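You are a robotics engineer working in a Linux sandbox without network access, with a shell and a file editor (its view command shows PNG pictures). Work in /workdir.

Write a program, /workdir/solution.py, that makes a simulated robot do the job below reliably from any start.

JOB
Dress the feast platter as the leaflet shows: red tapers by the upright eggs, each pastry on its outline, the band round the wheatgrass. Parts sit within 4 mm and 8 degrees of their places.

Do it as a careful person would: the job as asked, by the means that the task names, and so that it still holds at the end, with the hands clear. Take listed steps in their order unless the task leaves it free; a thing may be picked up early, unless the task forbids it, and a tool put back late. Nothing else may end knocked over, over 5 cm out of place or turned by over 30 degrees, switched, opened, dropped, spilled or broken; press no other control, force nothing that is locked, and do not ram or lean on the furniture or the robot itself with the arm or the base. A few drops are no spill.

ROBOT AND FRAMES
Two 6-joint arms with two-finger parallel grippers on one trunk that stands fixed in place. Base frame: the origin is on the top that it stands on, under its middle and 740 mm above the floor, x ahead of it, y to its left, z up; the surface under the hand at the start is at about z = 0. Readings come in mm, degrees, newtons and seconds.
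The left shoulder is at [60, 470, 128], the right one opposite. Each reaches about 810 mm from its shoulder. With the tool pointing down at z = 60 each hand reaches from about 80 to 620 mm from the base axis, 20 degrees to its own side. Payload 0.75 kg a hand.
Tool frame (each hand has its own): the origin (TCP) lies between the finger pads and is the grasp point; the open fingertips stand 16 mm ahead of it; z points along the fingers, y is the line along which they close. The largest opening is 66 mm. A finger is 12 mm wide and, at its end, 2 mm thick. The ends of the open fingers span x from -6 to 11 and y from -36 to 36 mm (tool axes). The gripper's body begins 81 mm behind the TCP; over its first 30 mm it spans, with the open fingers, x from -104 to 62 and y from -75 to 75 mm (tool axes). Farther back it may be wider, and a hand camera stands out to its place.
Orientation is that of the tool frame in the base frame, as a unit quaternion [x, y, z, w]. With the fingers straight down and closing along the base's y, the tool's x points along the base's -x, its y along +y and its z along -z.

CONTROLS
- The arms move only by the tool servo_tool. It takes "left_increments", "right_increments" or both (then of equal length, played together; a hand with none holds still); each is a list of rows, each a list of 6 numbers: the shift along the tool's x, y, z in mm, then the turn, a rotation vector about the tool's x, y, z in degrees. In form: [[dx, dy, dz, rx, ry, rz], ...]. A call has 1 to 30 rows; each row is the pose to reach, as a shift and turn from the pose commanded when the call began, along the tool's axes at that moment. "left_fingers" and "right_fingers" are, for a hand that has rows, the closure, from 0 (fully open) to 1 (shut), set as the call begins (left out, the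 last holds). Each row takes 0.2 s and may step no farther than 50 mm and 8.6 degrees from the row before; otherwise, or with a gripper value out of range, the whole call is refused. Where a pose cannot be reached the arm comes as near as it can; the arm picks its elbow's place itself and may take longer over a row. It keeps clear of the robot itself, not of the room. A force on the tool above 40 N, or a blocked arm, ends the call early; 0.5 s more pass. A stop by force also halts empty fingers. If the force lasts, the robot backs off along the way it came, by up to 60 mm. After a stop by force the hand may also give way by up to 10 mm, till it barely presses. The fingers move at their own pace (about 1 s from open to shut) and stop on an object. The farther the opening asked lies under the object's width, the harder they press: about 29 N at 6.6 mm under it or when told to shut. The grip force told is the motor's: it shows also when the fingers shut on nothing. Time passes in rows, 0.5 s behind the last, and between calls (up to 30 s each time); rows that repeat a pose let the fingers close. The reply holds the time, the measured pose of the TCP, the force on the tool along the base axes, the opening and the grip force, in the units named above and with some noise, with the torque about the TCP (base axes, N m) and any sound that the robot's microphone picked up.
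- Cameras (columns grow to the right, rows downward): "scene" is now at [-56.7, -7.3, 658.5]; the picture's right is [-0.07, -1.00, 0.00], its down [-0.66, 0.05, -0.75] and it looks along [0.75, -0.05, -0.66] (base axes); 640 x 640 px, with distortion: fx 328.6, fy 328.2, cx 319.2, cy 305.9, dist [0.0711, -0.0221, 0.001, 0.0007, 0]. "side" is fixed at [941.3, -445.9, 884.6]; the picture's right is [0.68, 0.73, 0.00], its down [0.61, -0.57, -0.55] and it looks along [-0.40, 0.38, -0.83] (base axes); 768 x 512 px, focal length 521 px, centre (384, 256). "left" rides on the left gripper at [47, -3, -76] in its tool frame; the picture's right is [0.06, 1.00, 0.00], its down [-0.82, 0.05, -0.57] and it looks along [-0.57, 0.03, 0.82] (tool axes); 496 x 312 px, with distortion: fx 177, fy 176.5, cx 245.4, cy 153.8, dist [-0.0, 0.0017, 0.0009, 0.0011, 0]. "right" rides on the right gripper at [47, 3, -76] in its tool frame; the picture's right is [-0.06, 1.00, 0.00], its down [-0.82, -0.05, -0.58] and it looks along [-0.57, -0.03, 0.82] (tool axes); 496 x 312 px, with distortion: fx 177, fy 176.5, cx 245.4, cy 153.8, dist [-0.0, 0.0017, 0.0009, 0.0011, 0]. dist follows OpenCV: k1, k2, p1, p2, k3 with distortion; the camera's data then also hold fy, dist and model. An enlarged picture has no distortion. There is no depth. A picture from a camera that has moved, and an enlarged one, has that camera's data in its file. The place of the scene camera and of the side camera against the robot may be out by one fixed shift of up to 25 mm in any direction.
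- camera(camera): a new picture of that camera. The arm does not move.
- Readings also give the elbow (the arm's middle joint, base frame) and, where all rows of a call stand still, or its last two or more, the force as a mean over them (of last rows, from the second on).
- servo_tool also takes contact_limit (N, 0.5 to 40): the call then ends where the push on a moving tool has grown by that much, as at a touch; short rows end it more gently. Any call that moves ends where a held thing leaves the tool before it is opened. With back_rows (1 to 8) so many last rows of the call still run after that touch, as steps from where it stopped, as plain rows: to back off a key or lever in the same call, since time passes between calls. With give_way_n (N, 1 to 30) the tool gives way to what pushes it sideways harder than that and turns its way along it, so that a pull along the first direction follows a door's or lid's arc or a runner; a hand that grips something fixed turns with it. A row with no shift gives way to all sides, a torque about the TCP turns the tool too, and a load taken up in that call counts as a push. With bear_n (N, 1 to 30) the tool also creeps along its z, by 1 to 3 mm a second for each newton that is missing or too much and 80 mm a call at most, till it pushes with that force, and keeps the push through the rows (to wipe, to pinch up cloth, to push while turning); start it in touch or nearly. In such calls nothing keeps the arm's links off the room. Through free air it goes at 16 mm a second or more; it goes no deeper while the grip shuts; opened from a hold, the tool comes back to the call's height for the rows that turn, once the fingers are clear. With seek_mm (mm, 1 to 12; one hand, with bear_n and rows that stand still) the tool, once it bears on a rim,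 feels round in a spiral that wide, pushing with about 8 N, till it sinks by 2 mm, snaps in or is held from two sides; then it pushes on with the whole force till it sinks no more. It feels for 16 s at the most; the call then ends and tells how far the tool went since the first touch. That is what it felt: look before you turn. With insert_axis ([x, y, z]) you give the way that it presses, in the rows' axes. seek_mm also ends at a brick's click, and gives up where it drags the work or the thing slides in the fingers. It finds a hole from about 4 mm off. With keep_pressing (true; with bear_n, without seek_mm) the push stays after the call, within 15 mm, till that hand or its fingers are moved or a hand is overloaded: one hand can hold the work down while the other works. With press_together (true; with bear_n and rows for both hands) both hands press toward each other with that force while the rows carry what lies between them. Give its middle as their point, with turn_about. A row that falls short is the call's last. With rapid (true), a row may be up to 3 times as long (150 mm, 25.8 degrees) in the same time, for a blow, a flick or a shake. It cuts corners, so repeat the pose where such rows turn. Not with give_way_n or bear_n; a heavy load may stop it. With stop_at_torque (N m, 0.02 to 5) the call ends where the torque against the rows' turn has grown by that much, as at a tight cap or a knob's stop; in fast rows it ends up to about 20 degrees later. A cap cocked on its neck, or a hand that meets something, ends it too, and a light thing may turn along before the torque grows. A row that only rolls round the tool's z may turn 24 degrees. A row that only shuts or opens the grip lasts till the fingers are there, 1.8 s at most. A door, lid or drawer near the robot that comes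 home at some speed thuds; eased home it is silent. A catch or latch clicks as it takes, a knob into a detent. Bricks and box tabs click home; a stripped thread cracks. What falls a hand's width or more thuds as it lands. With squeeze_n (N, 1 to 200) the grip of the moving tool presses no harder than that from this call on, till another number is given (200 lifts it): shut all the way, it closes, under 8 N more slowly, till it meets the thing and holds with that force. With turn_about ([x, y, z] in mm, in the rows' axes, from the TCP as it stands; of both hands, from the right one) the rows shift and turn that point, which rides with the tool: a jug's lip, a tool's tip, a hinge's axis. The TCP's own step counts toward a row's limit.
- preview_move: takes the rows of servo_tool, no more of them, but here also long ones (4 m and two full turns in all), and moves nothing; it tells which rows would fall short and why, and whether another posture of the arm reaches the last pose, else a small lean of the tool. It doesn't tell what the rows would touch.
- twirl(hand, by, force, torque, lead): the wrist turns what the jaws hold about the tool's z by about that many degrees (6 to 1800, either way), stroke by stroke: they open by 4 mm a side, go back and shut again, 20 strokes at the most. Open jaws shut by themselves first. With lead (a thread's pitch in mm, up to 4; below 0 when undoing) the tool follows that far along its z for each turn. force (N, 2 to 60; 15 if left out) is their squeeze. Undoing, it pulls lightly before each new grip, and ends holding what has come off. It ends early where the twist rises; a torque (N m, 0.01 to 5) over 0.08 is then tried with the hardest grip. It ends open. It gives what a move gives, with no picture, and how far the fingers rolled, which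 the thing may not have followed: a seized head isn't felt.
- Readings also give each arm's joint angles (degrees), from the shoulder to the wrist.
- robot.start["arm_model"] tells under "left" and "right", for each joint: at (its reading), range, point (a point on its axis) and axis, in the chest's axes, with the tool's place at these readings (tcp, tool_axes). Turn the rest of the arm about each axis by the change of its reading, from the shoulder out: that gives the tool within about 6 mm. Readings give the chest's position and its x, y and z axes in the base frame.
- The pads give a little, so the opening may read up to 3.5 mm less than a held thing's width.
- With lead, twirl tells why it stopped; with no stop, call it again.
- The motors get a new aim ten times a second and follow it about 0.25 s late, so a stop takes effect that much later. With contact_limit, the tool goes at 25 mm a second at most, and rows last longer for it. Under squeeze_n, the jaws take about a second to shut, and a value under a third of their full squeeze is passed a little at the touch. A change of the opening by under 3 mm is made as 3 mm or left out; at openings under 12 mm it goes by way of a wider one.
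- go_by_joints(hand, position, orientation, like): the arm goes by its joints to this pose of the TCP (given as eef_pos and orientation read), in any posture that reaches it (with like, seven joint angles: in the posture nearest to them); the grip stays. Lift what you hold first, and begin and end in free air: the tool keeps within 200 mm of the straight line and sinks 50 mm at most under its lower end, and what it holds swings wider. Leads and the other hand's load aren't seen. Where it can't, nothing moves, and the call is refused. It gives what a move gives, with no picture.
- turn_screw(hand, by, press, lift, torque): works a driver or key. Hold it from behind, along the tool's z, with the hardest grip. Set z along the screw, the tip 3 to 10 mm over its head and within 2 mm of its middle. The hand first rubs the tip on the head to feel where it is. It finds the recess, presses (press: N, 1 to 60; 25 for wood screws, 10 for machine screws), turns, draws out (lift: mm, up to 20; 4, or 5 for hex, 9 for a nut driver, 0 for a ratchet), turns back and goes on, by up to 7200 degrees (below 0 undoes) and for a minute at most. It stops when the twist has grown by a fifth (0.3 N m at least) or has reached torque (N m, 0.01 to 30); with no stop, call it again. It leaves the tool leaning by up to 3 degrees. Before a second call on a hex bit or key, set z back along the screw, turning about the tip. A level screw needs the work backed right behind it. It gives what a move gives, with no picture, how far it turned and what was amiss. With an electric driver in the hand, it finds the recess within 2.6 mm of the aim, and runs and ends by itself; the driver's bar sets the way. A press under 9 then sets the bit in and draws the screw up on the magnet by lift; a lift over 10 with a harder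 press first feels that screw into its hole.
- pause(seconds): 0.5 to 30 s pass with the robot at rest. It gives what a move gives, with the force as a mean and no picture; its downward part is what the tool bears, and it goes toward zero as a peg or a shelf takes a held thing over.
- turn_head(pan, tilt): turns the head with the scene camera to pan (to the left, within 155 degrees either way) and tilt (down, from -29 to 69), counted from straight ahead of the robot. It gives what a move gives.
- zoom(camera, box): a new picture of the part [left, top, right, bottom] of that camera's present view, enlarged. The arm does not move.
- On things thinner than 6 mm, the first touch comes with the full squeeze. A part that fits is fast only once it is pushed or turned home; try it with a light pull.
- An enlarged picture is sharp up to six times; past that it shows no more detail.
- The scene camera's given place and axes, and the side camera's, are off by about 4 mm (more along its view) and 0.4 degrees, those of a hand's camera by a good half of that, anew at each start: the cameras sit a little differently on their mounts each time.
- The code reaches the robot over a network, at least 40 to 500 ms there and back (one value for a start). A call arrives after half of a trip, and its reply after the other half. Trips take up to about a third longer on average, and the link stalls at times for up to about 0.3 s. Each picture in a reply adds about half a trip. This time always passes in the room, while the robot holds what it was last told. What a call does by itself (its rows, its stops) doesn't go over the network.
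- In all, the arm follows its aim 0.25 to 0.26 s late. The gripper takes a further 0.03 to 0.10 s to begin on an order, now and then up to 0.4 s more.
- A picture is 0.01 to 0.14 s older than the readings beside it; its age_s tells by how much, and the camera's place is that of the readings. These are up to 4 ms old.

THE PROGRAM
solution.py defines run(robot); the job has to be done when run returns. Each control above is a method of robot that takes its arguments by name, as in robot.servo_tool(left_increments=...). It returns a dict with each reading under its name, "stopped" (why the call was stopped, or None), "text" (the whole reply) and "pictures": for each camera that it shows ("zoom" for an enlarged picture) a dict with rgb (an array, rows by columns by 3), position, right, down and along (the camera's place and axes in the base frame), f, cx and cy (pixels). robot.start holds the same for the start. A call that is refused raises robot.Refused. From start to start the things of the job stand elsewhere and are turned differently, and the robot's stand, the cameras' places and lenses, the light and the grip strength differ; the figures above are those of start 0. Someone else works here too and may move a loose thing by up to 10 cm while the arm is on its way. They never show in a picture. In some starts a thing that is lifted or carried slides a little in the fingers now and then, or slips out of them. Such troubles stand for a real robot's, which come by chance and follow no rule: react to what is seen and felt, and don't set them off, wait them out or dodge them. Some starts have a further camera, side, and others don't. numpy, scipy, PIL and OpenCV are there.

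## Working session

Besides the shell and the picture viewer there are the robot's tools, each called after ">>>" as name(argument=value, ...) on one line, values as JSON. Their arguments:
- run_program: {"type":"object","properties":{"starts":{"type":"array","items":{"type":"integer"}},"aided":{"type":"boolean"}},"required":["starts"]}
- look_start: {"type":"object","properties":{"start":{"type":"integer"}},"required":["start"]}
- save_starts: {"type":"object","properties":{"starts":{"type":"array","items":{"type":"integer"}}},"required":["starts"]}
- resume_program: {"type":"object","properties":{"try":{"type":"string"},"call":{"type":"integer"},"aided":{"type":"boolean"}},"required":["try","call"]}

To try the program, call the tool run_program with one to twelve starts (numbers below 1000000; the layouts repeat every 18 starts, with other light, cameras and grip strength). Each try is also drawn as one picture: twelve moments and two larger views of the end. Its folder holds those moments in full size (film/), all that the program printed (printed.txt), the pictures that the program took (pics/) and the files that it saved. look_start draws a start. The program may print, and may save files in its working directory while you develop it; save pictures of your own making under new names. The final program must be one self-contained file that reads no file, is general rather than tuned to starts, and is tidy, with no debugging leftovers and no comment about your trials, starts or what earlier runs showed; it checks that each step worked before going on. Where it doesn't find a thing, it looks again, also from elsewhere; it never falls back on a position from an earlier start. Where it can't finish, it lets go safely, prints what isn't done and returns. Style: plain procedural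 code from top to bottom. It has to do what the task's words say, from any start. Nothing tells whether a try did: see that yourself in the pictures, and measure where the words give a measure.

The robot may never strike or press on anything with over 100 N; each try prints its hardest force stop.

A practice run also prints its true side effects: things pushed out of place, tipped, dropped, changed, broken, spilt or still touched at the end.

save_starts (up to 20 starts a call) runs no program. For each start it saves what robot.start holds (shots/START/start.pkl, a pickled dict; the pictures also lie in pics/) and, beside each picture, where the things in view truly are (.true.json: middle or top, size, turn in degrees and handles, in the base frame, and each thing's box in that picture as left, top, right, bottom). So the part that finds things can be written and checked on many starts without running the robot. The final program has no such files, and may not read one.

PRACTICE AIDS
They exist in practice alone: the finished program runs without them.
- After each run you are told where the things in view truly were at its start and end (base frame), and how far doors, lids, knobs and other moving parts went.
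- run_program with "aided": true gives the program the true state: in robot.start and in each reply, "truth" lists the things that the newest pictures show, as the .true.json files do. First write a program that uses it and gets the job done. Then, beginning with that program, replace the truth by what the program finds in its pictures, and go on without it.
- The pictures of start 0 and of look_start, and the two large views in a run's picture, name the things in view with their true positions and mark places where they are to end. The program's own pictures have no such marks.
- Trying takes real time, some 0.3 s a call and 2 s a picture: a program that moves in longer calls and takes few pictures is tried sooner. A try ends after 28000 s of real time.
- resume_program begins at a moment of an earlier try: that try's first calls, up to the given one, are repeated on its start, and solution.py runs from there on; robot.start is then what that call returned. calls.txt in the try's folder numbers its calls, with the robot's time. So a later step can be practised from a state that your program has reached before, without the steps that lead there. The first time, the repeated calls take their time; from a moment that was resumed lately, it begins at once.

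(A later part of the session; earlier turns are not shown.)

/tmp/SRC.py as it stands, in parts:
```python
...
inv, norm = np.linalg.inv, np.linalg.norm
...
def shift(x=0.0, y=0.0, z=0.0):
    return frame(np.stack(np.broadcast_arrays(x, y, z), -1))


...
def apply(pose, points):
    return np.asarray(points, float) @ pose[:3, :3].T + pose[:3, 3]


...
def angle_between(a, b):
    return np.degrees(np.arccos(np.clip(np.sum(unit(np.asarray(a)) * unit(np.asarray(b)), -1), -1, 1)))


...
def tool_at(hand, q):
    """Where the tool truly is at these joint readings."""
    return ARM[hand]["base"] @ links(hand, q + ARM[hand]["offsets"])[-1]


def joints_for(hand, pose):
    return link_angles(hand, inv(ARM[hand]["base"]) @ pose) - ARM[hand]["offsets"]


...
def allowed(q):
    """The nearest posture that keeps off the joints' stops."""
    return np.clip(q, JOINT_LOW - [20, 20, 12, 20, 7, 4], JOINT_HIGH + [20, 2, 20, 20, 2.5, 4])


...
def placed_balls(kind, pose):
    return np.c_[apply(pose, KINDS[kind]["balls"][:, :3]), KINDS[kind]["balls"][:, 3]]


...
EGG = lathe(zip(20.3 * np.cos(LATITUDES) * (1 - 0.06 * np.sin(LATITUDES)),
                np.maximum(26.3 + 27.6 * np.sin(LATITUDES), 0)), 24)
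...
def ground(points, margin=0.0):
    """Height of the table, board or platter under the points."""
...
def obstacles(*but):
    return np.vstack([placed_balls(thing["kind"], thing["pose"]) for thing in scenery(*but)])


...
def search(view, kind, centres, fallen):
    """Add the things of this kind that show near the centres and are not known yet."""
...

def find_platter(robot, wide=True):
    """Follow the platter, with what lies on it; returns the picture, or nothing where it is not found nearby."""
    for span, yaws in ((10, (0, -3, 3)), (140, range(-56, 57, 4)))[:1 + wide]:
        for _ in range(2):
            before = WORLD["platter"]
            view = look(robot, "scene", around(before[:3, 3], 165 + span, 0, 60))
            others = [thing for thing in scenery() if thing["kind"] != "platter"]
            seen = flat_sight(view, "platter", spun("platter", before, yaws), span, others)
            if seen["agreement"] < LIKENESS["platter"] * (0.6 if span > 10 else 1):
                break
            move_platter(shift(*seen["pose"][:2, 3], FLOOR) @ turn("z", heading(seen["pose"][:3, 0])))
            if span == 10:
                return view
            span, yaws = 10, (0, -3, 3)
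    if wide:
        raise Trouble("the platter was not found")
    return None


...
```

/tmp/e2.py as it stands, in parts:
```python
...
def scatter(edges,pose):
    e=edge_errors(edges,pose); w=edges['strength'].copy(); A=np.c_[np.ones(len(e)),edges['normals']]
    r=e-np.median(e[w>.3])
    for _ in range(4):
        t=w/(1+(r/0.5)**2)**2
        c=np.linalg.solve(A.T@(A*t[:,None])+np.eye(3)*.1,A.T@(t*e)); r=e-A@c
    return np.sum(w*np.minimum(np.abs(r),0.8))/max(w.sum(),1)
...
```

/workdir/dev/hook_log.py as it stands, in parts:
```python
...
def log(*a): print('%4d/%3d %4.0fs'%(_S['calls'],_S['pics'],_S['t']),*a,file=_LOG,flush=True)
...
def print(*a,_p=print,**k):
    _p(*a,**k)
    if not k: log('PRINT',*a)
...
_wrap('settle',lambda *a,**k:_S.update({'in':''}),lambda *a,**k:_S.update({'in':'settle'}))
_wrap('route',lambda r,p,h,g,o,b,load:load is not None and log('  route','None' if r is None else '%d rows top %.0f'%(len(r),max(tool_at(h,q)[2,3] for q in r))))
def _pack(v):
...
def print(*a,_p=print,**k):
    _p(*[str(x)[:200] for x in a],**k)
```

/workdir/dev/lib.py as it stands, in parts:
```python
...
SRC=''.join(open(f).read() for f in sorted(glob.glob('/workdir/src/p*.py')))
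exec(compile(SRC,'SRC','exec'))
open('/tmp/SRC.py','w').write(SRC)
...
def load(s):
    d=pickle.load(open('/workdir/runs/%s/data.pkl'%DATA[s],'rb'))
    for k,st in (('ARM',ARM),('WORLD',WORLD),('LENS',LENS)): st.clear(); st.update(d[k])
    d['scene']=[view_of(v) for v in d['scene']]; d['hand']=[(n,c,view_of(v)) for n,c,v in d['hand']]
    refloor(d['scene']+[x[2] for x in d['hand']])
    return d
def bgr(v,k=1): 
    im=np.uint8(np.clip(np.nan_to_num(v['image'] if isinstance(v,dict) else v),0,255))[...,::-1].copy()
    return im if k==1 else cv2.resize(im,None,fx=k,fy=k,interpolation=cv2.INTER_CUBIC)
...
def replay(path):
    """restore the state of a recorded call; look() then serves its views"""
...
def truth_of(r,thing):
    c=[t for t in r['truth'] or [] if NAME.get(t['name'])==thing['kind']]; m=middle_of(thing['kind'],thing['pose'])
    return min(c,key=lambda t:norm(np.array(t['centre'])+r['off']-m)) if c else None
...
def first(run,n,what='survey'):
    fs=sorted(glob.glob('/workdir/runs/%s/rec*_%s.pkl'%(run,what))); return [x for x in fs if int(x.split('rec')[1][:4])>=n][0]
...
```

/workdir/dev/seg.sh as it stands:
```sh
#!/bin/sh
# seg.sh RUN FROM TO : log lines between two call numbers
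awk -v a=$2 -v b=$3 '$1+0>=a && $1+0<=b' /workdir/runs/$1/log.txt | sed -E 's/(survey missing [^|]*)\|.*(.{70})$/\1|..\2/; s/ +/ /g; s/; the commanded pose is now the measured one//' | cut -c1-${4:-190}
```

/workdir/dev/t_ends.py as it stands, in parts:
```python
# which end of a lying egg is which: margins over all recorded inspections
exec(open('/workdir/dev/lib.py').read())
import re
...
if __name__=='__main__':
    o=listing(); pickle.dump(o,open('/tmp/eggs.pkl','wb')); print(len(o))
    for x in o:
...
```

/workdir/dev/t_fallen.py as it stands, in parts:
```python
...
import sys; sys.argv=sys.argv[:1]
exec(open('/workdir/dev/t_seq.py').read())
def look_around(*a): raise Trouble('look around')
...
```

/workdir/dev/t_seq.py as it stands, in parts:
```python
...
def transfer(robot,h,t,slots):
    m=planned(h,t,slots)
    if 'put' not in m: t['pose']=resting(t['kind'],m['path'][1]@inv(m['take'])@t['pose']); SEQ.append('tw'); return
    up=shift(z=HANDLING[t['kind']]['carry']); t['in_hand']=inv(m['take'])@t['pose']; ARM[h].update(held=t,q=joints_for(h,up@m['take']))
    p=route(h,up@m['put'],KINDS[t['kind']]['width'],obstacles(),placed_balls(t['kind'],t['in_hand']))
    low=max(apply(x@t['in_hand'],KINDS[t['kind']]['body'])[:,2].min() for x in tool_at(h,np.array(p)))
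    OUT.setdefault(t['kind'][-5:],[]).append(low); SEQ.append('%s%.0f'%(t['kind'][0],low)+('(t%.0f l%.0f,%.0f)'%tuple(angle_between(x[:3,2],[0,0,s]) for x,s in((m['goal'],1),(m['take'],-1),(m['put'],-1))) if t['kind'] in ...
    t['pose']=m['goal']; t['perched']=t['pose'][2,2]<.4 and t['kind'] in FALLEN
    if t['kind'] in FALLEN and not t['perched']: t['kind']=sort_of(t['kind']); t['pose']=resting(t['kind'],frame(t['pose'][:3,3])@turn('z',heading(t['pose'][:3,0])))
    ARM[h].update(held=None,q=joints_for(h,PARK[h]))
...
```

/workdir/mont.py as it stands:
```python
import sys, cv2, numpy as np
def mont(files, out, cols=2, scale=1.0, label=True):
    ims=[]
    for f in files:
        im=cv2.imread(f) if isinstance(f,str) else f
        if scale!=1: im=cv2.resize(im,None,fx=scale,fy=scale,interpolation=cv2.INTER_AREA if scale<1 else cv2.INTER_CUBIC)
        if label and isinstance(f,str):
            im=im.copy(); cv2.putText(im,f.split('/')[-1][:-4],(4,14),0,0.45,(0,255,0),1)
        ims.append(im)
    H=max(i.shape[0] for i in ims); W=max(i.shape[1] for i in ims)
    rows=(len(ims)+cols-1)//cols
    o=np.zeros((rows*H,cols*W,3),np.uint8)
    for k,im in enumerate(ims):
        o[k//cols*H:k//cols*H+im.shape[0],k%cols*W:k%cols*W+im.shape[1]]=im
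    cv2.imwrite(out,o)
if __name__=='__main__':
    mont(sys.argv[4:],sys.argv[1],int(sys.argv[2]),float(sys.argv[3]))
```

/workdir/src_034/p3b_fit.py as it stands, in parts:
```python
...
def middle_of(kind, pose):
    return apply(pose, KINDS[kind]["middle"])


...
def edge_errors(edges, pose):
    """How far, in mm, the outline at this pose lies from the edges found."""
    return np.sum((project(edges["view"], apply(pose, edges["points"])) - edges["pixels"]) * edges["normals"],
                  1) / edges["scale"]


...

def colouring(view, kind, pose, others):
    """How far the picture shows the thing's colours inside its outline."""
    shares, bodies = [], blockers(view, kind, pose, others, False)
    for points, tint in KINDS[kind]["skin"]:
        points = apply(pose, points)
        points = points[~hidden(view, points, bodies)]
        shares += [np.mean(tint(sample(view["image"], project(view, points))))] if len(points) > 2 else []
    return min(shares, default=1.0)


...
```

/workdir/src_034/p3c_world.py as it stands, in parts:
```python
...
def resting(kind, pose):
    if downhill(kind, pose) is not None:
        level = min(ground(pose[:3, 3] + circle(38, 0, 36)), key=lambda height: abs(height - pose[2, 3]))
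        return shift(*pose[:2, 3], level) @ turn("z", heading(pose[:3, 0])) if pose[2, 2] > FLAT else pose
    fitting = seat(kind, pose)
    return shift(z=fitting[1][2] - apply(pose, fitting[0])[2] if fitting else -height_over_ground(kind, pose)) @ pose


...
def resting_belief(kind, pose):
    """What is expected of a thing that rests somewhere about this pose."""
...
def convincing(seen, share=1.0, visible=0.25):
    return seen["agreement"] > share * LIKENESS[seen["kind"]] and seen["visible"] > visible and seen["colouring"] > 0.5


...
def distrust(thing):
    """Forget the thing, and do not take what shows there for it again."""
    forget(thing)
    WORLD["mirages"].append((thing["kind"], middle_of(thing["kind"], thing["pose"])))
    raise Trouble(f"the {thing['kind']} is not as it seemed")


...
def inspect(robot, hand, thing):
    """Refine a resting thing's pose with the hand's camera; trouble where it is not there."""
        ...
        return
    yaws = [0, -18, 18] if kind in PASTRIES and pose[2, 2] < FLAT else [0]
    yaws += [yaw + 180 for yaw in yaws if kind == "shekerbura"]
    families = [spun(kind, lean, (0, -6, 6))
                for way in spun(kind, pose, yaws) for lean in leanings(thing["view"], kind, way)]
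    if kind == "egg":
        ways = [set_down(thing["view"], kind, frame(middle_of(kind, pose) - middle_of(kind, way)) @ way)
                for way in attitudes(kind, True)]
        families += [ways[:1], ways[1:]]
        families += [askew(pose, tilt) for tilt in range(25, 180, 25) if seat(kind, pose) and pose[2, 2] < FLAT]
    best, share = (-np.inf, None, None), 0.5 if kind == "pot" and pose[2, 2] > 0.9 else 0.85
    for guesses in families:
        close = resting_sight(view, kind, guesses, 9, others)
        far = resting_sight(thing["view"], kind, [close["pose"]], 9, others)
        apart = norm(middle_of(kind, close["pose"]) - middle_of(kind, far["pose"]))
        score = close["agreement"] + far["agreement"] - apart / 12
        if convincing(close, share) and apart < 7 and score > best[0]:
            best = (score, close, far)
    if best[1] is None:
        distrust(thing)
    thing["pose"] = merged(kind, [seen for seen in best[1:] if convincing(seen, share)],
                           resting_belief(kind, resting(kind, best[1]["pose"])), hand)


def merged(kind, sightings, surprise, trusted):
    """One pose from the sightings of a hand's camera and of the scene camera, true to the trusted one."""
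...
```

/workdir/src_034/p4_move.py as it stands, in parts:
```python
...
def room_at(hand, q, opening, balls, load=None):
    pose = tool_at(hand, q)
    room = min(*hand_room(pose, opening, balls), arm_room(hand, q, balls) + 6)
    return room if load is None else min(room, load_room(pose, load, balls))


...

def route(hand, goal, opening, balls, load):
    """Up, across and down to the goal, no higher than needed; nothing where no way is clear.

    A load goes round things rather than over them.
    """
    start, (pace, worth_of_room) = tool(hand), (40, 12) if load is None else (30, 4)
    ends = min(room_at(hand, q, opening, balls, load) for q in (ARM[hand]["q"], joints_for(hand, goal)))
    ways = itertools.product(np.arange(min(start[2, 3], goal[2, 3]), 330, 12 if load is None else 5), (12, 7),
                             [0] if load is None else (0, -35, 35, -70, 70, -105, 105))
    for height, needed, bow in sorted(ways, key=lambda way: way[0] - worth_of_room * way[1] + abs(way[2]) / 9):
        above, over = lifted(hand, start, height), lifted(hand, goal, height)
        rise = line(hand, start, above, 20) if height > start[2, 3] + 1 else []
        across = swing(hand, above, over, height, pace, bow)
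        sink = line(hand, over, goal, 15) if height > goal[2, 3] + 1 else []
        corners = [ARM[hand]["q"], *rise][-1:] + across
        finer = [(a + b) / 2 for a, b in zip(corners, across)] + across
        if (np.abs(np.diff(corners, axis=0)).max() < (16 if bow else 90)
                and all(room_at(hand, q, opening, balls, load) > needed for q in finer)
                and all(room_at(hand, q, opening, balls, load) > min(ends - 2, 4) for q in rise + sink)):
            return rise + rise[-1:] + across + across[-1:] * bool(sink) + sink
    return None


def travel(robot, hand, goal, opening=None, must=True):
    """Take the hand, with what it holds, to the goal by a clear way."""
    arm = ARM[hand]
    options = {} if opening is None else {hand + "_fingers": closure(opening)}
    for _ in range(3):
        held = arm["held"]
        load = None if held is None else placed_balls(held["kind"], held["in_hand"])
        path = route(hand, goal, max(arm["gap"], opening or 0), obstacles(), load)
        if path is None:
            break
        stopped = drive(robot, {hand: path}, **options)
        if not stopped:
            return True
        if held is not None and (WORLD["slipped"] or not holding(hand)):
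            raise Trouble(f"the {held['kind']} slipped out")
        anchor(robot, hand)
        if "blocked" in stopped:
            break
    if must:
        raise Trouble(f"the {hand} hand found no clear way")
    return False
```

```bash
cd /workdir && cat dev/slips.py | head -30; grep -H "held thing left the tool;\|is not in the hand\|fingers missed" runs/0{16,17,19,25,31,34}_*/log.txt | grep -v "STOPPED" | sed -E 's/; the commanded.*//; s/runs.//; s/.log.txt//; s/PRINT Trouble: //' | cut -c1-150 | awk '{print $1}' | uniq -c | tr '\n' ' '
```

```text
import sys,re,glob
for f in sorted(sum([glob.glob('/workdir/runs/%s_start*/log.txt'%r) for r in sys.argv[1:]],[])):
    kind=None; out=[]; stage=''
    for l in open(f):
        m=re.search(r' plan (\w+( taper)?)',l)
        if m: kind=m.group(1); stage='carry' if 'open None' in l else 'take'
        if 'stroke' in l or 'survey' in l: stage=''
        if 'lower' in l: stage='lower'
        if 'SLID' in l: out.append('slid:'+kind[:3])
        if 'Trouble' in l and stage and ('left the tool' in l or 'slipped' in l or 'not in the hand' in l or 'missed the' in l) and 'platter' not in l: out.append('%s@%s%s'%(kind[:3].upper(),stage,'(miss)' if 'missed' in l else ''))
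    print(f.split('/')[-2],' '.join(out))
      6 016_start10:       2 016_start11:       5 016_start12:       4 016_start2:       1 016_start4:       4 016_start5:       2 016_start6:       1 016_start6:1527/672       2 016_start7:       5 017_start10:       2 017_start12:       1 017_start12:1277/633       4 017_start14:       1 017_start17:       3 017_start3:       4 017_start6:       1 017_start9:       6 019_start10:       4 019_start12:       1 019_start13:       4 019_start15:       1 019_start16:       3 019_start2:       2 019_start5:       4 019_start6:       1 019_start9:       1 031_start1014:2000/1186       1 031_start1054:       2 031_start1084:       2 034_start405:       1 034_start406:       1 034_start406:1022/406       1 034_start406:1140/439       3 034_start410:       1 034_start410:1027/409       1 034_start410:1061/420       1 034_start410:1095/431       1 034_start410:1123/442       1 034_start412:2755/1394 
```

```bash
cd /workdir && ls runs/034_start412/film | tr '\n' ' '; python3 dev/slips.py 019 025 031; cat > /tmp/a.py <<'E'
exec(open('/workdir/dev/lib.py').read())
ims=[]
for n in (480,520,1859,3016):
    r=replay(first('034_start412',n,'find_platter')); ims.append(cv2.resize(bgr(r['views'][0]),(500,500)))
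cv2.imwrite('/tmp/o.png',np.hstack(ims))
E
python3 /tmp/a.py
```

```text
00_0s.png 01_120s.png 02_405s.png 03_873s.png 04_1341s.png 05_2072s.png 06_3160s.png 07_3893s.png 08_4785s.png 09_5882s.png 10_7622s.png 11_8923s.png 019_start1 slid:egg
019_start10 slid:red slid:red SHE@take SHE@take SHE@take
019_start12 slid:she slid:she
019_start13 slid:egg
019_start15 slid:pak slid:she SHE@take SHE@carry SHE@take SHE@take slid:she
019_start16 slid:pak PAK@take slid:pak
019_start2 slid:pot slid:red slid:red EGG@carry EGG@take EGG@take slid:egg EGG@carry slid:egg slid:pak
019_start4 slid:pak
019_start5 
019_start6 slid:she
019_start8 slid:yel
019_start9 slid:egg SHE@carry
025_start360 slid:red
025_start361 slid:egg slid:pak slid:pak
025_start363 slid:pak
025_start367 slid:egg slid:egg
025_start369 slid:egg SHE@carry
025_start370 slid:yel slid:yel slid:red EGG@carry slid:she
025_start371 slid:pak
025_start373 slid:pak slid:pak
025_start374 slid:yel slid:red slid:red slid:red slid:she
025_start375 slid:pak
025_start376 slid:egg
025_start377 
031_start1005 PAK@carry slid:she
031_start1008 slid:ban slid:red slid:she
031_start1014 BAN@carry slid:pak slid:pak slid:pak slid:pak slid:pak slid:pak slid:pak slid:pak slid:pak slid:pak slid:pak slid:pak slid:pak slid:pak slid:pak slid:pak slid:pak SHE@take slid:she
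031_start1020 slid:egg
031_start1024 slid:pak
031_start1028 slid:red slid:red slid:pak
031_start1043 slid:she
031_start1054 slid:ban EGG@carry slid:egg PAK@take slid:she
031_start1070 slid:red slid:egg
031_start1084 slid:egg slid:egg SHE@take SHE@take
031_start1085 slid:she SHE@carry
031_start377 slid:egg
```

View /tmp/o.png

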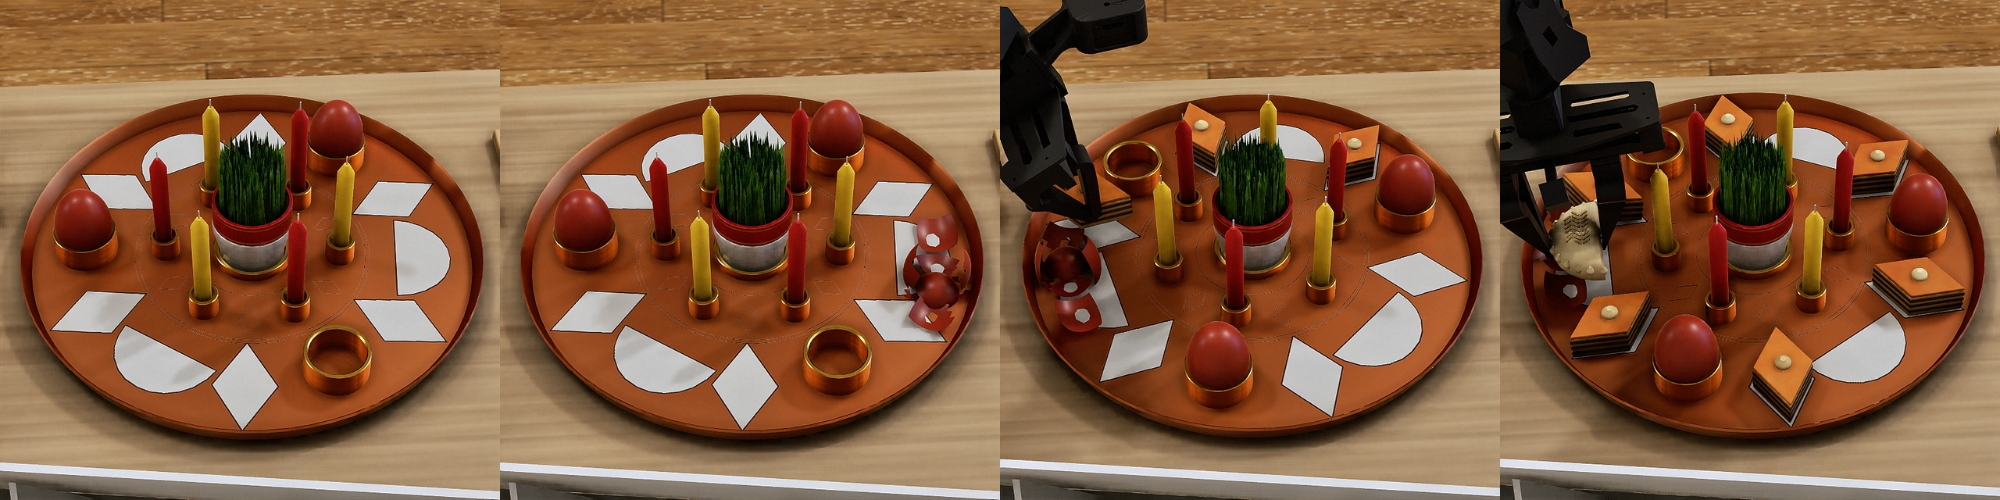

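```bash
cd /workdir && sh dev/seg.sh 034_start410 850 960 170 | grep -v "LOOK\|survey"; echo; grep -n "Trouble" runs/034_start405/log.txt runs/034_start406/log.txt runs/031_start1084/log.txt runs/031_start1054/log.txt| cut -c1-120
```

```text
 850/347 1444s ADVANCE ('shekerbura',) doubt 0.3
 850/347 1444s plan shekerbura [676.5 347.5 0. ] lean 15 15 open 55 49 final 1 [396.4 15.4 5. ]
 852/348 1452s inspect change [-1.1 0.6 0.3 -0.5 -0. 0.9] 
 852/348 1452s plan shekerbura [677.4 346.7 0.4] lean 16 16 open 55 49 final 1 [396.4 15.4 5. ]
 855/348 1456s settle [-0.3 -1.1 1.7] n 1 F [-4.4 0.1 -2.9]
 861/348 1462s settle [1.1 0.7 4.6] n 5 F [-9.2 1.9 -3. ]
 861/348 1462s PRINT Trouble: the left hand did not get to its place
 862/348 1464s fingers {'left': (65.3, 65.5, 0.1)}
 872/354 1473s ADVANCE ('shekerbura',) doubt 1.3
 872/354 1473s plan shekerbura [676.2 347.5 0.4] lean 15 15 open 55 49 final 1 [396.4 15.4 5. ]
 874/355 1481s inspect change [-1.4 0.5 0.1 -0.2 0.1 0.6] 
 874/355 1481s plan shekerbura [677.4 346.6 0.4] lean 15 15 open 55 49 final 1 [396.4 15.4 5. ]
 878/355 1485s settle [-0. 0.3 -1.1] n 2 F [-2.5 1.6 -4. ]
 880/355 1488s settle [ 0.4 0.5 -0.1] n 1 F [10.9 -3. 1.1]
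 881/355 1491s fingers {'left': (0.0, 31.8, 3.0)}
 882/355 1493s STOPPED stopped in row 4 (left hand): the held thing left the tool
 882/355 1493s PRINT Trouble: a move was stopped: stopped in row 4 (left hand): the held thing left the tool
 883/355 1495s fingers {'left': (28.9, 29.0, 0.0)}
 902/366 1517s ADVANCE ('shekerbura',) doubt 2.3
 902/366 1517s plan shekerbura [678.9 347.5 0.1] lean 15 15 open 55 49 final 1 [396.4 15.4 5. ]
 904/367 1545s inspect change [-1.5 -2.1 0.2 -1. 0.5 1.2] 
 904/367 1545s plan shekerbura [680.9 349.1 0.3] lean 15 15 open 55 49 final 1 [396.4 15.4 5. ]
 907/367 1548s settle [-0.6 0.7 0.6] n 1 F [-2.2 1.2 -3.8]
 912/367 1554s settle [-0.5 0.4 0.6] n 4 F [-5.8 0.8 -2. ]
 913/367 1558s fingers {'left': (0.0, 29.4, 3.9)}
 914/367 1560s STOPPED stopped in row 4 (left hand): the held thing left the tool
 914/367 1560s PRINT Trouble: a move was stopped: stopped in row 4 (left hand): the held thing left the tool
 915/367 1562s fingers {'left': (10.0, 10.1, 0.1)}
 934/378 1585s ADVANCE ('shekerbura',) doubt 3.3
 934/378 1585s plan shekerbura [681.9 347.2 0.2] lean 16 16 open 55 49 final 1 [396.4 15.4 5. ]
 936/379 1610s inspect change [-1.8 0.5 -0.1 0.3 0.4 0. ] 
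 936/379 1610s plan shekerbura [683.5 346.3 0.1] lean 16 16 open 55 49 final 1 [396.4 15.4 5. ]
 940/379 1615s settle [-0.8 0.4 -1.3] n 2 F [-6.1 1.5 -2. ]
 942/379 1617s settle [-0.3 0.2 1.3] n 1 F [-3.6 1.8 -1.9]
 943/379 1621s fingers {'left': (0.0, 33.9, 4.0)}
 946/381 1622s held l0.72/1.0 s0.61/0.5 gap 33.9 moved [-0.3 -0.1 -0.2] [-0.7 0.7 0.2] 
 946/381 1622s plan shekerbura [682.2 343.5 26.4] lean 16 17 open None 49 final 1 [396.4 15.4 5. ]
 946/381 1622s route 33 rows top 82
 951/384 1633s held l0.72/1.0 s0.50/0.1 gap 33.9 moved [ 0.4 -0.3 -0.1] [-0.3 0. 0.3] 
 952/384 1635s settle [-0.1 -0.3 -0.2] n 0 F [ 1. -0.6 2.6]
 953/385 1635s held l0.71/1.0 gap 33.9 moved [-0. -0. 0.] [0. 0. 0.] 
 953/385 1635s lower 9 True [-0.1 -0.3 -0.2] 0.4 deg
 954/385 1636s settle [-0.2 0.2 -0. ] n 0 F [-0.3 0.3 3.4]
 955/386 1636s held l0.73/1.0 gap 33.9 moved [ 0. -0. -0.] [-0. 0. 0.] 
 955/386 1636s lower 1.5 True [-0.2 0.2 -0. ] 0.3 deg
 956/386 1638s fingers {'left': (49.0, 49.0, 0.1)}
 960/388 1646s ADVANCE ('shekerbura',) doubt 0.0

runs/034_start405/log.txt:59: 133/ 60  292s PRINT Trouble: the yellow taper slipped out
runs/034_start405/log.txt:212: 372/153  804s PRINT Trouble: the egg slipped out
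runs/034_start405/log.txt:532: 890/349 1962s PRINT Trouble: a move was stopped: stopped in row 4 (left hand): the held t
runs/034_start405/log.txt:546: 916/360 2036s PRINT Trouble: the fingers missed the shekerbura
runs/034_start406/log.txt:180: 306/128  515s PRINT Trouble: the egg is not in the hand
runs/034_start406/log.txt:384: 615/254 1087s PRINT Trouble: the pakhlava slipped out
runs/034_start406/log.txt:570: 911/373 1649s PRINT Trouble: the shekerbura slipped out
runs/034_start406/log.txt:624:1022/406 1931s PRINT Trouble: a move was stopped: stopped in row 4 (left hand): the held t
runs/034_start406/log.txt:679:1140/439 2231s PRINT Trouble: a move was stopped: stopped in row 3 (left hand): the held t
runs/031_start1084/log.txt:238: 415/167  752s PRINT Trouble: the egg is not as it seemed
runs/031_start1084/log.txt:456: 760/290 1394s PRINT Trouble: a move was stopped: stopped in row 5 (left hand): the held 
runs/031_start1084/log.txt:469: 782/296 1433s PRINT Trouble: a move was stopped: stopped in row 4 (left hand): the held 
runs/031_start1054/log.txt:179: 353/151  664s PRINT Trouble: the egg slipped out
runs/031_start1054/log.txt:263: 492/201  893s PRINT Trouble: a move was stopped: stopped in row 5 (left hand): the held 
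```

```bash
cd /workdir && cat > /tmp/g.py <<'E'
import re,glob,numpy as np
rows=[]
for f in sorted(sum([glob.glob('/workdir/runs/%s_start*/log.txt'%r) for r in ('025','031','034')],[])):
    if '412' in f or '1014' in f: continue
    L=open(f).read().split('\n')
    for i,l in enumerate(L):
        m=re.search(r' plan (shekerbura|pakhlava) \[(.*?)\] lean (\d+) \d+ open ([\d.]+)',l)
        if m and 'settle' in L[i+1] and 'fingers' in L[i+3] and "(0.0" in L[i+3]:
            p=np.array(m.group(2).split(),float); e=np.array(L[i+2].split('[')[1].split(']')[0].split(),float); gap=float(L[i+3].split(',')[1])
            ok='held' in L[i+4] and 'STOP' not in L[i+4]
            rows.append((m.group(1),f.split('/')[-2],int(l[:4]),p,int(m.group(3)),e,gap,ok,'SLID' in L[i+4]))
for k in ('shekerbura','pakhlava'):
    R=[r for r in rows if r[0]==k]; print(k,len(R),'fail',sum(not r[7] for r in R),np.percentile([r[6] for r in R],[5,25,50,75,95]))
    for r in R:
        if not r[7] or (k=='shekerbura' and (r[6]<33 or r[3][0]>640)): print(r[1],r[2],r[3],'lean',r[4],'err',r[5],'gap',r[6],'ok' if r[7] else 'FAIL','slid'*r[8])
E
python3 /tmp/g.py
```

```text
shekerbura 156 fail 13 [31.375 34.4   34.8   35.025 37.4  ]
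025_start360 784 [6.716e+02 3.567e+02 3.000e-01] lean 25 err [-0.1  0.2 -1. ] gap 34.4 ok 
025_start360 814 [6.871e+02 1.836e+02 2.000e-01] lean 41 err [-0.7 -0.  -0.8] gap 34.6 ok 
025_start361 686 [689.1 369.6   1.1] lean 19 err [ 1.  -0.1  0.9] gap 34.0 ok 
025_start363 809 [6.813e+02 2.374e+02 1.000e-01] lean 36 err [-0.4  0.1  0.6] gap 33.5 ok 
025_start367 729 [6.415e+02 4.236e+02 6.000e-01] lean 7 err [-0.8  0.4  0.6] gap 34.8 ok 
025_start369 898 [649.2 284.8   7.9] lean 33 err [0.7 0.6 0.2] gap 31.0 ok 
025_start370 837 [ 6.906e+02  2.447e+02 -1.000e-01] lean 41 err [-0.6  0.5  0.4] gap 34.6 ok slid
025_start371 804 [663.8 403.8   7.4] lean 16 err [ 0.1  0.1 -0.6] gap 35.0 ok 
025_start373 790 [6.927e+02 3.317e+02 6.000e-01] lean 20 err [ 0.9 -0.5  2.3] gap 34.2 ok 
025_start373 837 [6.828e+02 2.474e+02 1.000e-01] lean 37 err [-0.3 -0.7  0.4] gap 35.5 ok 
025_start374 753 [698.6 365.8  -0. ] lean 16 err [-0.3  0.3  0.2] gap 34.8 ok slid
025_start375 788 [ 6.624e+02  3.447e+02 -2.000e-01] lean 32 err [ 0.4 -0.3  0.7] gap 34.2 ok 
031_start1005 1280 [ 6.587e+02  3.391e+02 -1.000e-01] lean 32 err [-0.7 -0.1 -0.9] gap 36.5 ok slid
031_start1008 772 [6.666e+02 3.472e+02 2.000e-01] lean 25 err [-0.1 -0.2  0.6] gap 34.9 ok 
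031_start1008 799 [6.813e+02 1.736e+02 2.000e-01] lean 41 err [-0.6  0.6 -1.1] gap 33.8 ok 
031_start1020 837 [7.008e+02 3.025e+02 7.000e-01] lean 39 err [-0.9 -0.1 -1. ] gap 34.2 ok 
031_start1020 864 [649.  206.2   7.6] lean 44 err [ 0.8 -0.1  0.8] gap 37.5 ok 
031_start1024 714 [640.8 358.6  10. ] lean 8 err [ 0.4 -0.1 -0.4] gap 35.4 ok 
031_start1043 794 [6.910e+02 3.098e+02 4.000e-01] lean 20 err [ 0.  -0.7 -0.2] gap 34.3 ok 
031_start1054 935 [ 7.050e+02  2.184e+02 -2.000e-01] lean 40 err [-0.8  0.  -1. ] gap 34.2 ok slid
031_start1070 697 [ 6.711e+02  2.994e+02 -2.000e-01] lean 31 err [ 0.5 -0.1  0.1] gap 34.0 ok 
031_start1084 755 [ 7.000e+02  3.366e+02 -1.000e-01] lean 25 err [-0.4 -0.6  0.5] gap 38.4 FAIL 
031_start1084 773 [701.2 333.4   0. ] lean 22 err [0.1 0.7 0.7] gap 31.6 FAIL 
031_start1084 795 [ 7.060e+02  3.336e+02 -2.000e-01] lean 35 err [-0.1 -0.4  0.1] gap 36.0 ok 
031_start1085 870 [6.632e+02 2.690e+02 1.000e-01] lean 31 err [-0.5  0.8  0.6] gap 38.8 ok 
031_start377 752 [6.904e+02 3.227e+02 2.000e-01] lean 20 err [-0.2 -0.5  0.9] gap 34.6 ok 
034_start396 869 [6.854e+02 3.545e+02 1.000e-01] lean 20 err [-0.7 -0.3 -0.8] gap 34.6 ok 
034_start396 928 [6.988e+02 1.812e+02 2.000e-01] lean 41 err [-0.6  0.2 -0.2] gap 34.3 ok 
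034_start400 783 [695.7 320.3   0. ] lean 26 err [-1.5  0.1 -2.9] gap 37.8 ok slid
034_start402 828 [674.6 360.5   6.6] lean 25 err [ 0.3  0.  -0.5] gap 34.6 ok 
034_start402 886 [692.7 229.9  -0. ] lean 30 err [-0.   0.   1.3] gap 37.0 ok slid
034_start405 882 [658.6 279.5   8.4] lean 42 err [-0.6  0.2  0. ] gap 30.2 FAIL 
034_start405 911 [662.9 281.3   6.9] lean 25 err [0.4 0.6 0.4] gap 0.0 FAIL 
034_start405 938 [ 6.687e+02  2.775e+02 -1.000e-01] lean 35 err [-0.1  0.4 -0.2] gap 37.7 ok 
034_start406 874 [ 6.908e+02  2.257e+02 -2.000e-01] lean 41 err [0.8 0.4 1. ] gap 34.7 ok slid
034_start406 1013 [549.4  89.3   6.2] lean 29 err [-0.4 -0.3 -0.2] gap 30.6 FAIL 
034_start406 1130 [524.4 101.3   5.5] lean 18 err [-0.3 -0.4  0.8] gap 28.6 FAIL 
034_start407 937 [663.8 420.    7.3] lean 18 err [-0.  -0.5  0.1] gap 34.5 ok 
034_start410 874 [6.774e+02 3.466e+02 4.000e-01] lean 15 err [ 0.4  0.5 -0.1] gap 31.8 FAIL 
034_start410 904 [6.809e+02 3.491e+02 3.000e-01] lean 15 err [-0.5  0.4  0.6] gap 29.4 FAIL 
034_start410 936 [6.835e+02 3.463e+02 1.000e-01] lean 16 err [-0.3  0.2  1.3] gap 33.9 ok 
034_start410 991 [538.  155.4   6.2] lean 10 err [-0.7  0.1  0.9] gap 37.4 FAIL 
034_start410 1018 [539.3 154.3   7.3] lean 13 err [ 0.9 -0.3  3.8] gap 26.9 FAIL 
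034_start410 1049 [540.2 154.9   7.3] lean 15 err [ 0.2  0.1 -0.4] gap 40.2 FAIL 
034_start410 1083 [539.1 155.3   8.3] lean 16 err [-1.   0.5  0.8] gap 30.8 FAIL 
034_start410 1116 [533.7 156.7   7.7] lean 15 err [-0.1 -0.1  0.8] gap 39.9 FAIL 
034_start410 1145 [533.7 156.9   7.8] lean 15 err [-0.6  0.   0.4] gap 31.5 ok 
034_start411 930 [671.1 350.1   0. ] lean 15 err [ 0.  -0.4 -0.1] gap 34.9 ok 
034_start413 906 [698.  343.8   0.8] lean 19 err [-0.1 -0.5  0.8] gap 34.6 ok 
pakhlava 224 fail 3 [33.1   33.3   33.5   34.2   35.385]
031_start1054 486 [530.7 346.   10.3] lean 9 err [-0.3  0.6 -0.5] gap 33.3 FAIL 
034_start402 463 [410.1 166.7  10.1] lean 6 err [-0.1 -0.1 -0.1] gap 33.3 FAIL 
034_start411 463 [455.7 120.6  15.5] lean 6 err [0.8 0.6 1.3] gap 33.6 FAIL 
```

```bash
cd /workdir && cat dev/ed.py && python3 - <<'E'
import sys; sys.path.insert(0,'dev')
def sub(f,a,b):
    s=open(f).read(); assert s.count(a)==1,(f,a,s.count(a)); open(f,'w').write(s.replace(a,b))
sub('src/p3b_fit.py','''def colouring(view''','''def scatter(edges, pose):
    """How far, in mm, the edges found depart from the outline's shape, whatever its place and stoutness."""
    errors, terms = edge_errors(edges, pose), np.c_[np.ones(len(edges["normals"])), edges["normals"]]
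    rest = 0 * errors
    for _ in range(5):
        trust = edges["strength"] / (1 + (2 * rest) ** 2) ** 2
        rest = errors - terms @ np.linalg.solve(terms.T * trust @ terms + 0.1 * np.eye(3), terms.T @ (trust * errors))
    return np.average(np.minimum(np.abs(rest), 0.8), weights=edges["strength"] + 1e-6)


def colouring(view''')
sub('src/p3c_world.py','''        families += [ways[:1], ways[1:]]
''','''        families += [ways[:1], ways[1:7], ways[7:13], ways[13:]]
''')
sub('src/p3c_world.py','''    best, share = (-np.inf, None, None), 0.5 if kind == "pot" and pose[2, 2] > 0.9 else 0.85
''','''    fits, share = [], 0.5 if kind == "pot" and pose[2, 2] > 0.9 else 0.85
''')
sub('src/p3c_world.py','''        score = close["agreement"] + far["agreement"] - apart / 12
        if convincing(close, share) and apart < 7 and score > best[0]:
            best = (score, close, far)
    if best[1] is None:
        distrust(thing)
    thing["pose"] = merged(kind, [seen for seen in best[1:] if convincing(seen, share)],
                           resting_belief(kind, resting(kind, best[1]["pose"])), hand)
''','''        if convincing(close, share) and apart < 7:
            pose = merged(kind, [seen for seen in (close, far) if convincing(seen, share)],
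                          resting_belief(kind, resting(kind, close["pose"])), hand)
            # Only the exact shape in both pictures tells an egg's ends apart.
            scores = [seen["agreement"] - 2 * (kind == "egg") * scatter(seen["edges"], pose) for seen in (close, far)]
            fits.append((sum(scores) - apart / 12, pose))
    if not fits:
        distrust(thing)
    thing["pose"] = max(fits, key=lambda fit: fit[0])[1]
''')
E
cat > /tmp/e4.py <<'E'
src=open('/workdir/dev/lib.py').read().replace("exec(compile(SRC","SRC=SRC.replace('    if not fits:\\n        distrust','    FITS[:]=fits\\n    if not fits:\\n        distrust'); FITS=[]\nexec(compile(SRC")
exec(src)
o=pickle.load(open('/tmp/eggs.pkl','rb')); out=[]
for run,n,tl,ch in o[int(sys.argv[1])::2]:
    r=replay('/workdir/runs/%s/rec%04d_inspect.pkl'%(run,n)); h,t=r['args']; p0=t['pose']; t0=time.time()
    try: inspect(None,h,t)
    except Trouble: print(run,n,'trouble'); continue
    if t.get('perched'): continue
    p=t['pose']; best=max(f[0] for f in FITS); riv=[(f[0],angle_between(f[1][:3,2],p[:3,2])) for f in FITS if angle_between(f[1][:3,2],p[:3,2])>20]
    tr=truth_of(r,t); e=middle_of('egg',p)-np.array(tr['centre'])-r['off']
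    out.append((round(best-max(riv)[0],2) if riv else 9,run,n,tl,round(angle_between(p[:3,2],[0,0,1])),round(max(riv)[1]) if riv else 0,round(angle_between(p0[:3,2],p[:3,2])),round(ch),e.round(1),round(time.time()-t0,1)))
pickle.dump(out,open('/tmp/e4_%s.pkl'%sys.argv[1],'wb'))
E
(OMP_NUM_THREADS=1 python3 /tmp/e4.py 0 & OMP_NUM_THREADS=1 python3 /tmp/e4.py 1; wait) 2>&1 | tail; python3 - <<'E'
import pickle
o=sorted(pickle.load(open('/tmp/e4_0.pkl','rb'))+pickle.load(open('/tmp/e4_1.pkl','rb')),key=lambda x:x[0])
print(len(o))
for x in o[:14]: print(*x)
print()
for x in o:
    if abs(x[6]-x[7])>20 or (x[3] and abs(x[4]-int(x[3][1]))>6): print(*x)
E
```

```text
def sub(p,a,b):
    p='/workdir/'+p; s=open(p).read(); assert s.count(a)==1,(p,s.count(a),a); open(p,'w').write(s.replace(a,b))
def between(p,a,b,new):
    p='/workdir/'+p; s=open(p).read(); i=s.index(a); j=s.index(b,i) if b else len(s); open(p,'w').write(s[:i]+new+s[j:])
215
0.12 033_start389 1435 ('172', '180') 172 178 10 124 [ 0.4 -0.4 -1.4] 1.0
0.13 033_start389 1399 ('91', '101') 91 172 165 175 [0.6 2.1 1.1] 0.5
0.25 031_start1054 397 ('12', '32') 12 84 10 13 [-0.1 -0.6  0.5] 0.4
0.41 019_start2 466 ('103', '101') 103 160 2 2 [0.2 0.1 1.2] 0.6
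0.59 025_start369 539 ('99', '101') 98 169 5 4 [ 2.5 -1.5  0.8] 0.4
0.64 033_start389 1467 ('100', '101') 100 169 3 3 [ 1.7 -0.9  0.6] 0.5
0.71 033_start384 270 ('100', '101') 100 172 3 16 [1.  0.7 0.7] 0.4
0.74 025_start360 443 ('101', '101') 101 166 1 16 [1.4 0.1 1. ] 0.4
0.76 033_start381 451 ('103', '101') 103 160 2 2 [0.6 1.6 1.2] 0.5
0.77 033_start378 571 ('98', '101') 98 171 2 2 [0.8 2.4 0.7] 0.5
0.78 031_start1008 422 ('101', '101') 101 163 2 2 [-0.3 -0.2  1. ] 0.5
0.78 019_start9 466 ('100', '101') 100 164 4 16 [ 1.3 -0.7  0.9] 0.5
0.78 034_start406 330 ('5', '5') 5 179 1 24 [1.2 0.1 0.2] 0.9
0.79 033_start381 483 ('100', '101') 100 170 2 2 [ 1.2 -0.8  0.6] 0.6

0.12 033_start389 1435 ('172', '180') 172 178 10 124 [ 0.4 -0.4 -1.4] 1.0
0.13 033_start389 1399 ('91', '101') 91 172 165 175 [0.6 2.1 1.1] 0.5
0.25 031_start1054 397 ('12', '32') 12 84 10 13 [-0.1 -0.6  0.5] 0.4
0.78 034_start406 330 ('5', '5') 5 179 1 24 [1.2 0.1 0.2] 0.9
1.31 034_start398 448 ('97', '101') 100 162 1 176 [-0.6  1.1  1. ] 0.5
1.54 025_start367 462 ('1', '0') 1 107 1 22 [ 2.6 -0.4 -0. ] 0.5
9 019_start9 382 ('0', '0') 0 0 103 161 [ 0.4 -0.5 -0. ] 0.5
9 031_start377 397 ('0', '0') 0 0 103 160 [ 3.3  1.  -0. ] 0.5
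```

```bash
cd /workdir && python3 - <<'E'
import sys; sys.path.insert(0,'dev')
from ed import *
sub('src/p4_move.py','''def route(hand, goal, opening, balls, load):
    """Up, across and down to the goal, no higher than needed; nothing where no way is clear.

    A load goes round things rather than over them.
    """
''','''def let_down(hand, path, opening, balls, load):
    """The path, sunk on gentle slopes between its ends to just over whatever lies under it."""
    poses, depths = tool_at(hand, np.array(path)), np.zeros(len(path))
    for k in range(1, len(path) - 1):
        while room_at(hand, joints_for(hand, shift(z=-depths[k] - 3) @ poses[k]), opening, balls, load) > 10:
            depths[k] += 3
    apart = norm(poses[:, None, :2, 3] - poses[:, :2, 3], axis=-1)
    lower = joints_for(hand, shift(z=-np.min(depths + 0.6 * np.maximum(apart - 15, 0), 1)) @ poses)
    return list(lower) if np.all(allowed(lower) == lower) and np.abs(lower - path).max() < 15 else path


def route(hand, goal, opening, balls, load, fragile):
    """Up, across and down to the goal, no higher than needed; nothing where no way is clear.

    A load goes round things rather than over them, and a fragile one stays near the ground all the way.
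    """
''')
sub('src/p4_move.py','''            return rise + rise[-1:] + across''','''            across = let_down(hand, across, opening, balls, load) if fragile else across
            return rise + rise[-1:] + across''')
sub('src/p4_move.py','''        path = route(hand, goal, max(arm["gap"], opening or 0), obstacles(), load)
''','''        path = route(hand, goal, max(arm["gap"], opening or 0), obstacles(), load, held and held["kind"] == "egg")
''')
sub('dev/hook_log.py',"lambda r,p,h,g,o,b,load:","lambda r,p,h,g,o,b,load,fr:")
sub('dev/t_seq.py',"placed_balls(t['kind'],t['in_hand']))\n","placed_balls(t['kind'],t['in_hand']),t['kind']=='egg')\n    if t['kind']=='egg': print([round(apply(x@t['in_hand'],EGG)[:,2].min()-float(ground(middle_of('egg',x@t['in_hand'])))) for x in tool_at(h,np.array(p))],'room %.1f'%min(room_at(h,(a+b)/2,42,obstacles(),placed_balls(t['kind'],t['in_hand'])) for a,b in zip(p,p[1:])))\n")
E
(OMP_NUM_THREADS=1 python3 dev/t_seq.py runs/034_start403 runs/034_start412 runs/034_start398 >/tmp/s1.txt & OMP_NUM_THREADS=1 python3 dev/t_seq.py runs/034_start407 runs/034_start410 runs/034_start405 > /tmp/s2.txt; wait); cat /tmp/s1.txt /tmp/s2.txt | tr -d ','
```

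```text
[42 57 57 57 58 50 40 33 48 55 38 33 33 27 31 41 50 58 57 57 42 27] room 10.0
[34 34 34 34 34 31 31 31 30 30 30 30 30 40 33 31 32 31 33 35 39 39 39 39 29] room 10.4
[47 47 47 47 41 33 24 27 28 32 29 32 26 30 30 33 23 18 13 14 23 30 33 39 42 42 42 29] room 9.2
[27 27 24 21 21 11 14 14 14 14 14 12 15 18 15 16 13 11 11 26 29 31 26 23 15 12 14 22 26 28 28 28 29 29 29] room 8.3
t403 51s strokes 12 p43 b121 y68 r74 r67 -65 -65 y75 r70 y109 e58 e44 +30 e47 +60 +60 e34 p33 p33 -80 p36 p37 -60 -60 p33 p39 s36 -30 s42 -60 -60 s44 -29
[34 34 34 34 34 31 31 30 30 30 30 30 30 40 33 31 31 31 33 35 39 39 39 39 29] room 10.1
[37 47 47 47 47 40 33 25 25 31 26 32 27 21 13 12 14 24 30 33 40 42 42 42 29] room 10.0
[42 42 42 42 39 32 30 36 26 27 29 32 29 25 11 11 11 11 11 19 26 30 33 33 28 31 31 33 37 37 37 29] room 9.7
t412 54s strokes 18 p48 b121 y75 r70 r67 y112 +55 +55 y79 r77 e44 +40 e47 +40 +40 +40 e42 p35 +35 +35 p33 p33 +60 +30 +30 p41 p33 +45 +45 p34 s34 s38 -40 s43 -60 -30 -30 s38 -29
[34 34 34 34 34 31 31 31 31 31 31 31 31 38 31 32 32 32 33 36 39 39 39 39 29] room 10.7
[47 47 47 47 47 46 43 39 34 29 27 30 32 24 28 31 31 31 31 32 32 32 30 25 24 29 33 36 37 37 37 37 27] room 10.2
[31 31 31 31 31 28 24 19 14 13 17 17 17 14 11 13 13 26 32 31 31 25 25 20 20 26 30 30 30 31 34 34 34 34 29] room 10.4
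[34 34 34 34 31 31 31 31 27 17 13 13 13 24 29 32 24 22 30 33 35 39 39 39 29] room 10.5
t398 52s strokes 18 p43 b121 y73 r70 r67 -40 -40 -40 y71 r68 -20 y66 e44 +50 e47 e41 +40 +40 +40 e44 p33 +70 p33 p33 +60 +60 p33 p33 +45 +45 p44 s48 -40 s38 -60 -60 s38 -74 -74
pot 3 [43. 43. 46. 47. 48.]
band 3 [121. 121. 121. 121. 121.]
taper 18 [ 68.  70.  75.  88. 112.]
egg 11 [43. 44. 47. 47. 58.]
hlava 18 [33. 33. 36. 40. 44.]
rbura 10 [38. 38. 43. 44. 48.]
[27 27 26 20 13 11 11 12 12 13 13 11 11 11 11 13 13 12 12 12 16 26 27] room 10.2
[34 34 34 34 34 33 31 31 31 31 31 31 31 31 31 31 28 25 21 15 13 13 13 13 13 13 13 23 25 29 32 32 32 27 27 25 23 27 30 31 33 33 35 39 39 39 39 39 29] room 10.4
[27 27 24 18 11 11 13 13 13 13 13 13 13 14 16 16 13 14 11 11 11 18 24 27 27] room 10.5
[37 47 47 47 47 45 38 32 34 31 31 30 21 12 12 11 11 11 13 12 11 11 23 27 30 30 25 24 18 20 27 30 30 30 33 34 34 34 29] room 10.6
[37 47 47 47 47 47 42 36 31 24 29 35 41 33 33 33 33 31 27 25 34 31 30 27 29 26 23 21 21 23 29 32 32 30 33 33 34 34 34 29] room 10.0
t407 48s strokes 12 p58 b121 r67 y67 y66 -75 -75 r67 y67 r105 e27 e44 -65 -65 e27 e47 e47 p34 -80 p35 p39 -60 -60 p34 p43 -60 p40 s33 +53 +53 +53 s38 s43 s49 +19
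[34 34 34 34 34 33 31 31 39 35 29 32 33 32 33 34 38 39 39 39 39 29] room 11.1
[34 34 34 34 30 31 31 26 25 33 22 15 19 31 33 33 39 39 39 29] room 9.5
[34 34 34 34 31 31 31 31 28 18 11 11 11 24 30 32 24 22 30 33 35 39 39 39 29] room 10.1
t410 45s strokes 17 p38 b121 y68 r82 r67 -70 -70 y71 r67 y75 e44 +50 e44 +60 +60 e44 p34 +35 +35 p33 p33 +60 +60 p33 p38 +45 +45 p35 s38 -40 s38 -60 -60 s40 -50 -50 -50
[37 47 47 47 47 47 46 43 38 34 32 37 29 32 32 32 32 32 32 33 30 28 26 25 30 34 37 37 37 37 37 27] room 11.4
[31 31 32 33 34 33 30 27 23 19 15 14 12 13 16 16 15 15 14 30 32 33 34 36 33 32 32 34 36 35 35 34 34 29] room 10.7
[32 32 33 34 32 27 25 33 32 32 27] room 11.1
[42 42 42 42 41 36 30 33 33 34 30 28 29 23 21 13 23 29 30 31 26 26 26 23 23 20 16 15 18 23 27 30 33 34 36 38 40 42 41 41 40 39 39 29] room 9.0
[42 42 42 42 39 32 24 16 12 19 21 21 11 19 23 29 30 25 31 31 33 37 37 37 29] room 9.5
t405 36s strokes 13 p43 b121 y74 r69 r73 y101 +55 +55 y79 r75 e47 e44 e44 e52 -65 -65 e42 p33 p33 -45 -45 p35 p40 -60 -60 p37 p34 p34 s38 +50 +50 +50 s38 s38 +40 +40
pot 3 [41. 43. 51. 55. 58.]
band 3 [121. 121. 121. 121. 121.]
taper 18 [ 67.  70.  75.  87. 105.]
egg 13 [44. 44. 47. 47. 52.]
hlava 19 [33. 34. 38. 40. 43.]
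rbura 10 [38. 38. 39. 43. 49.]
```

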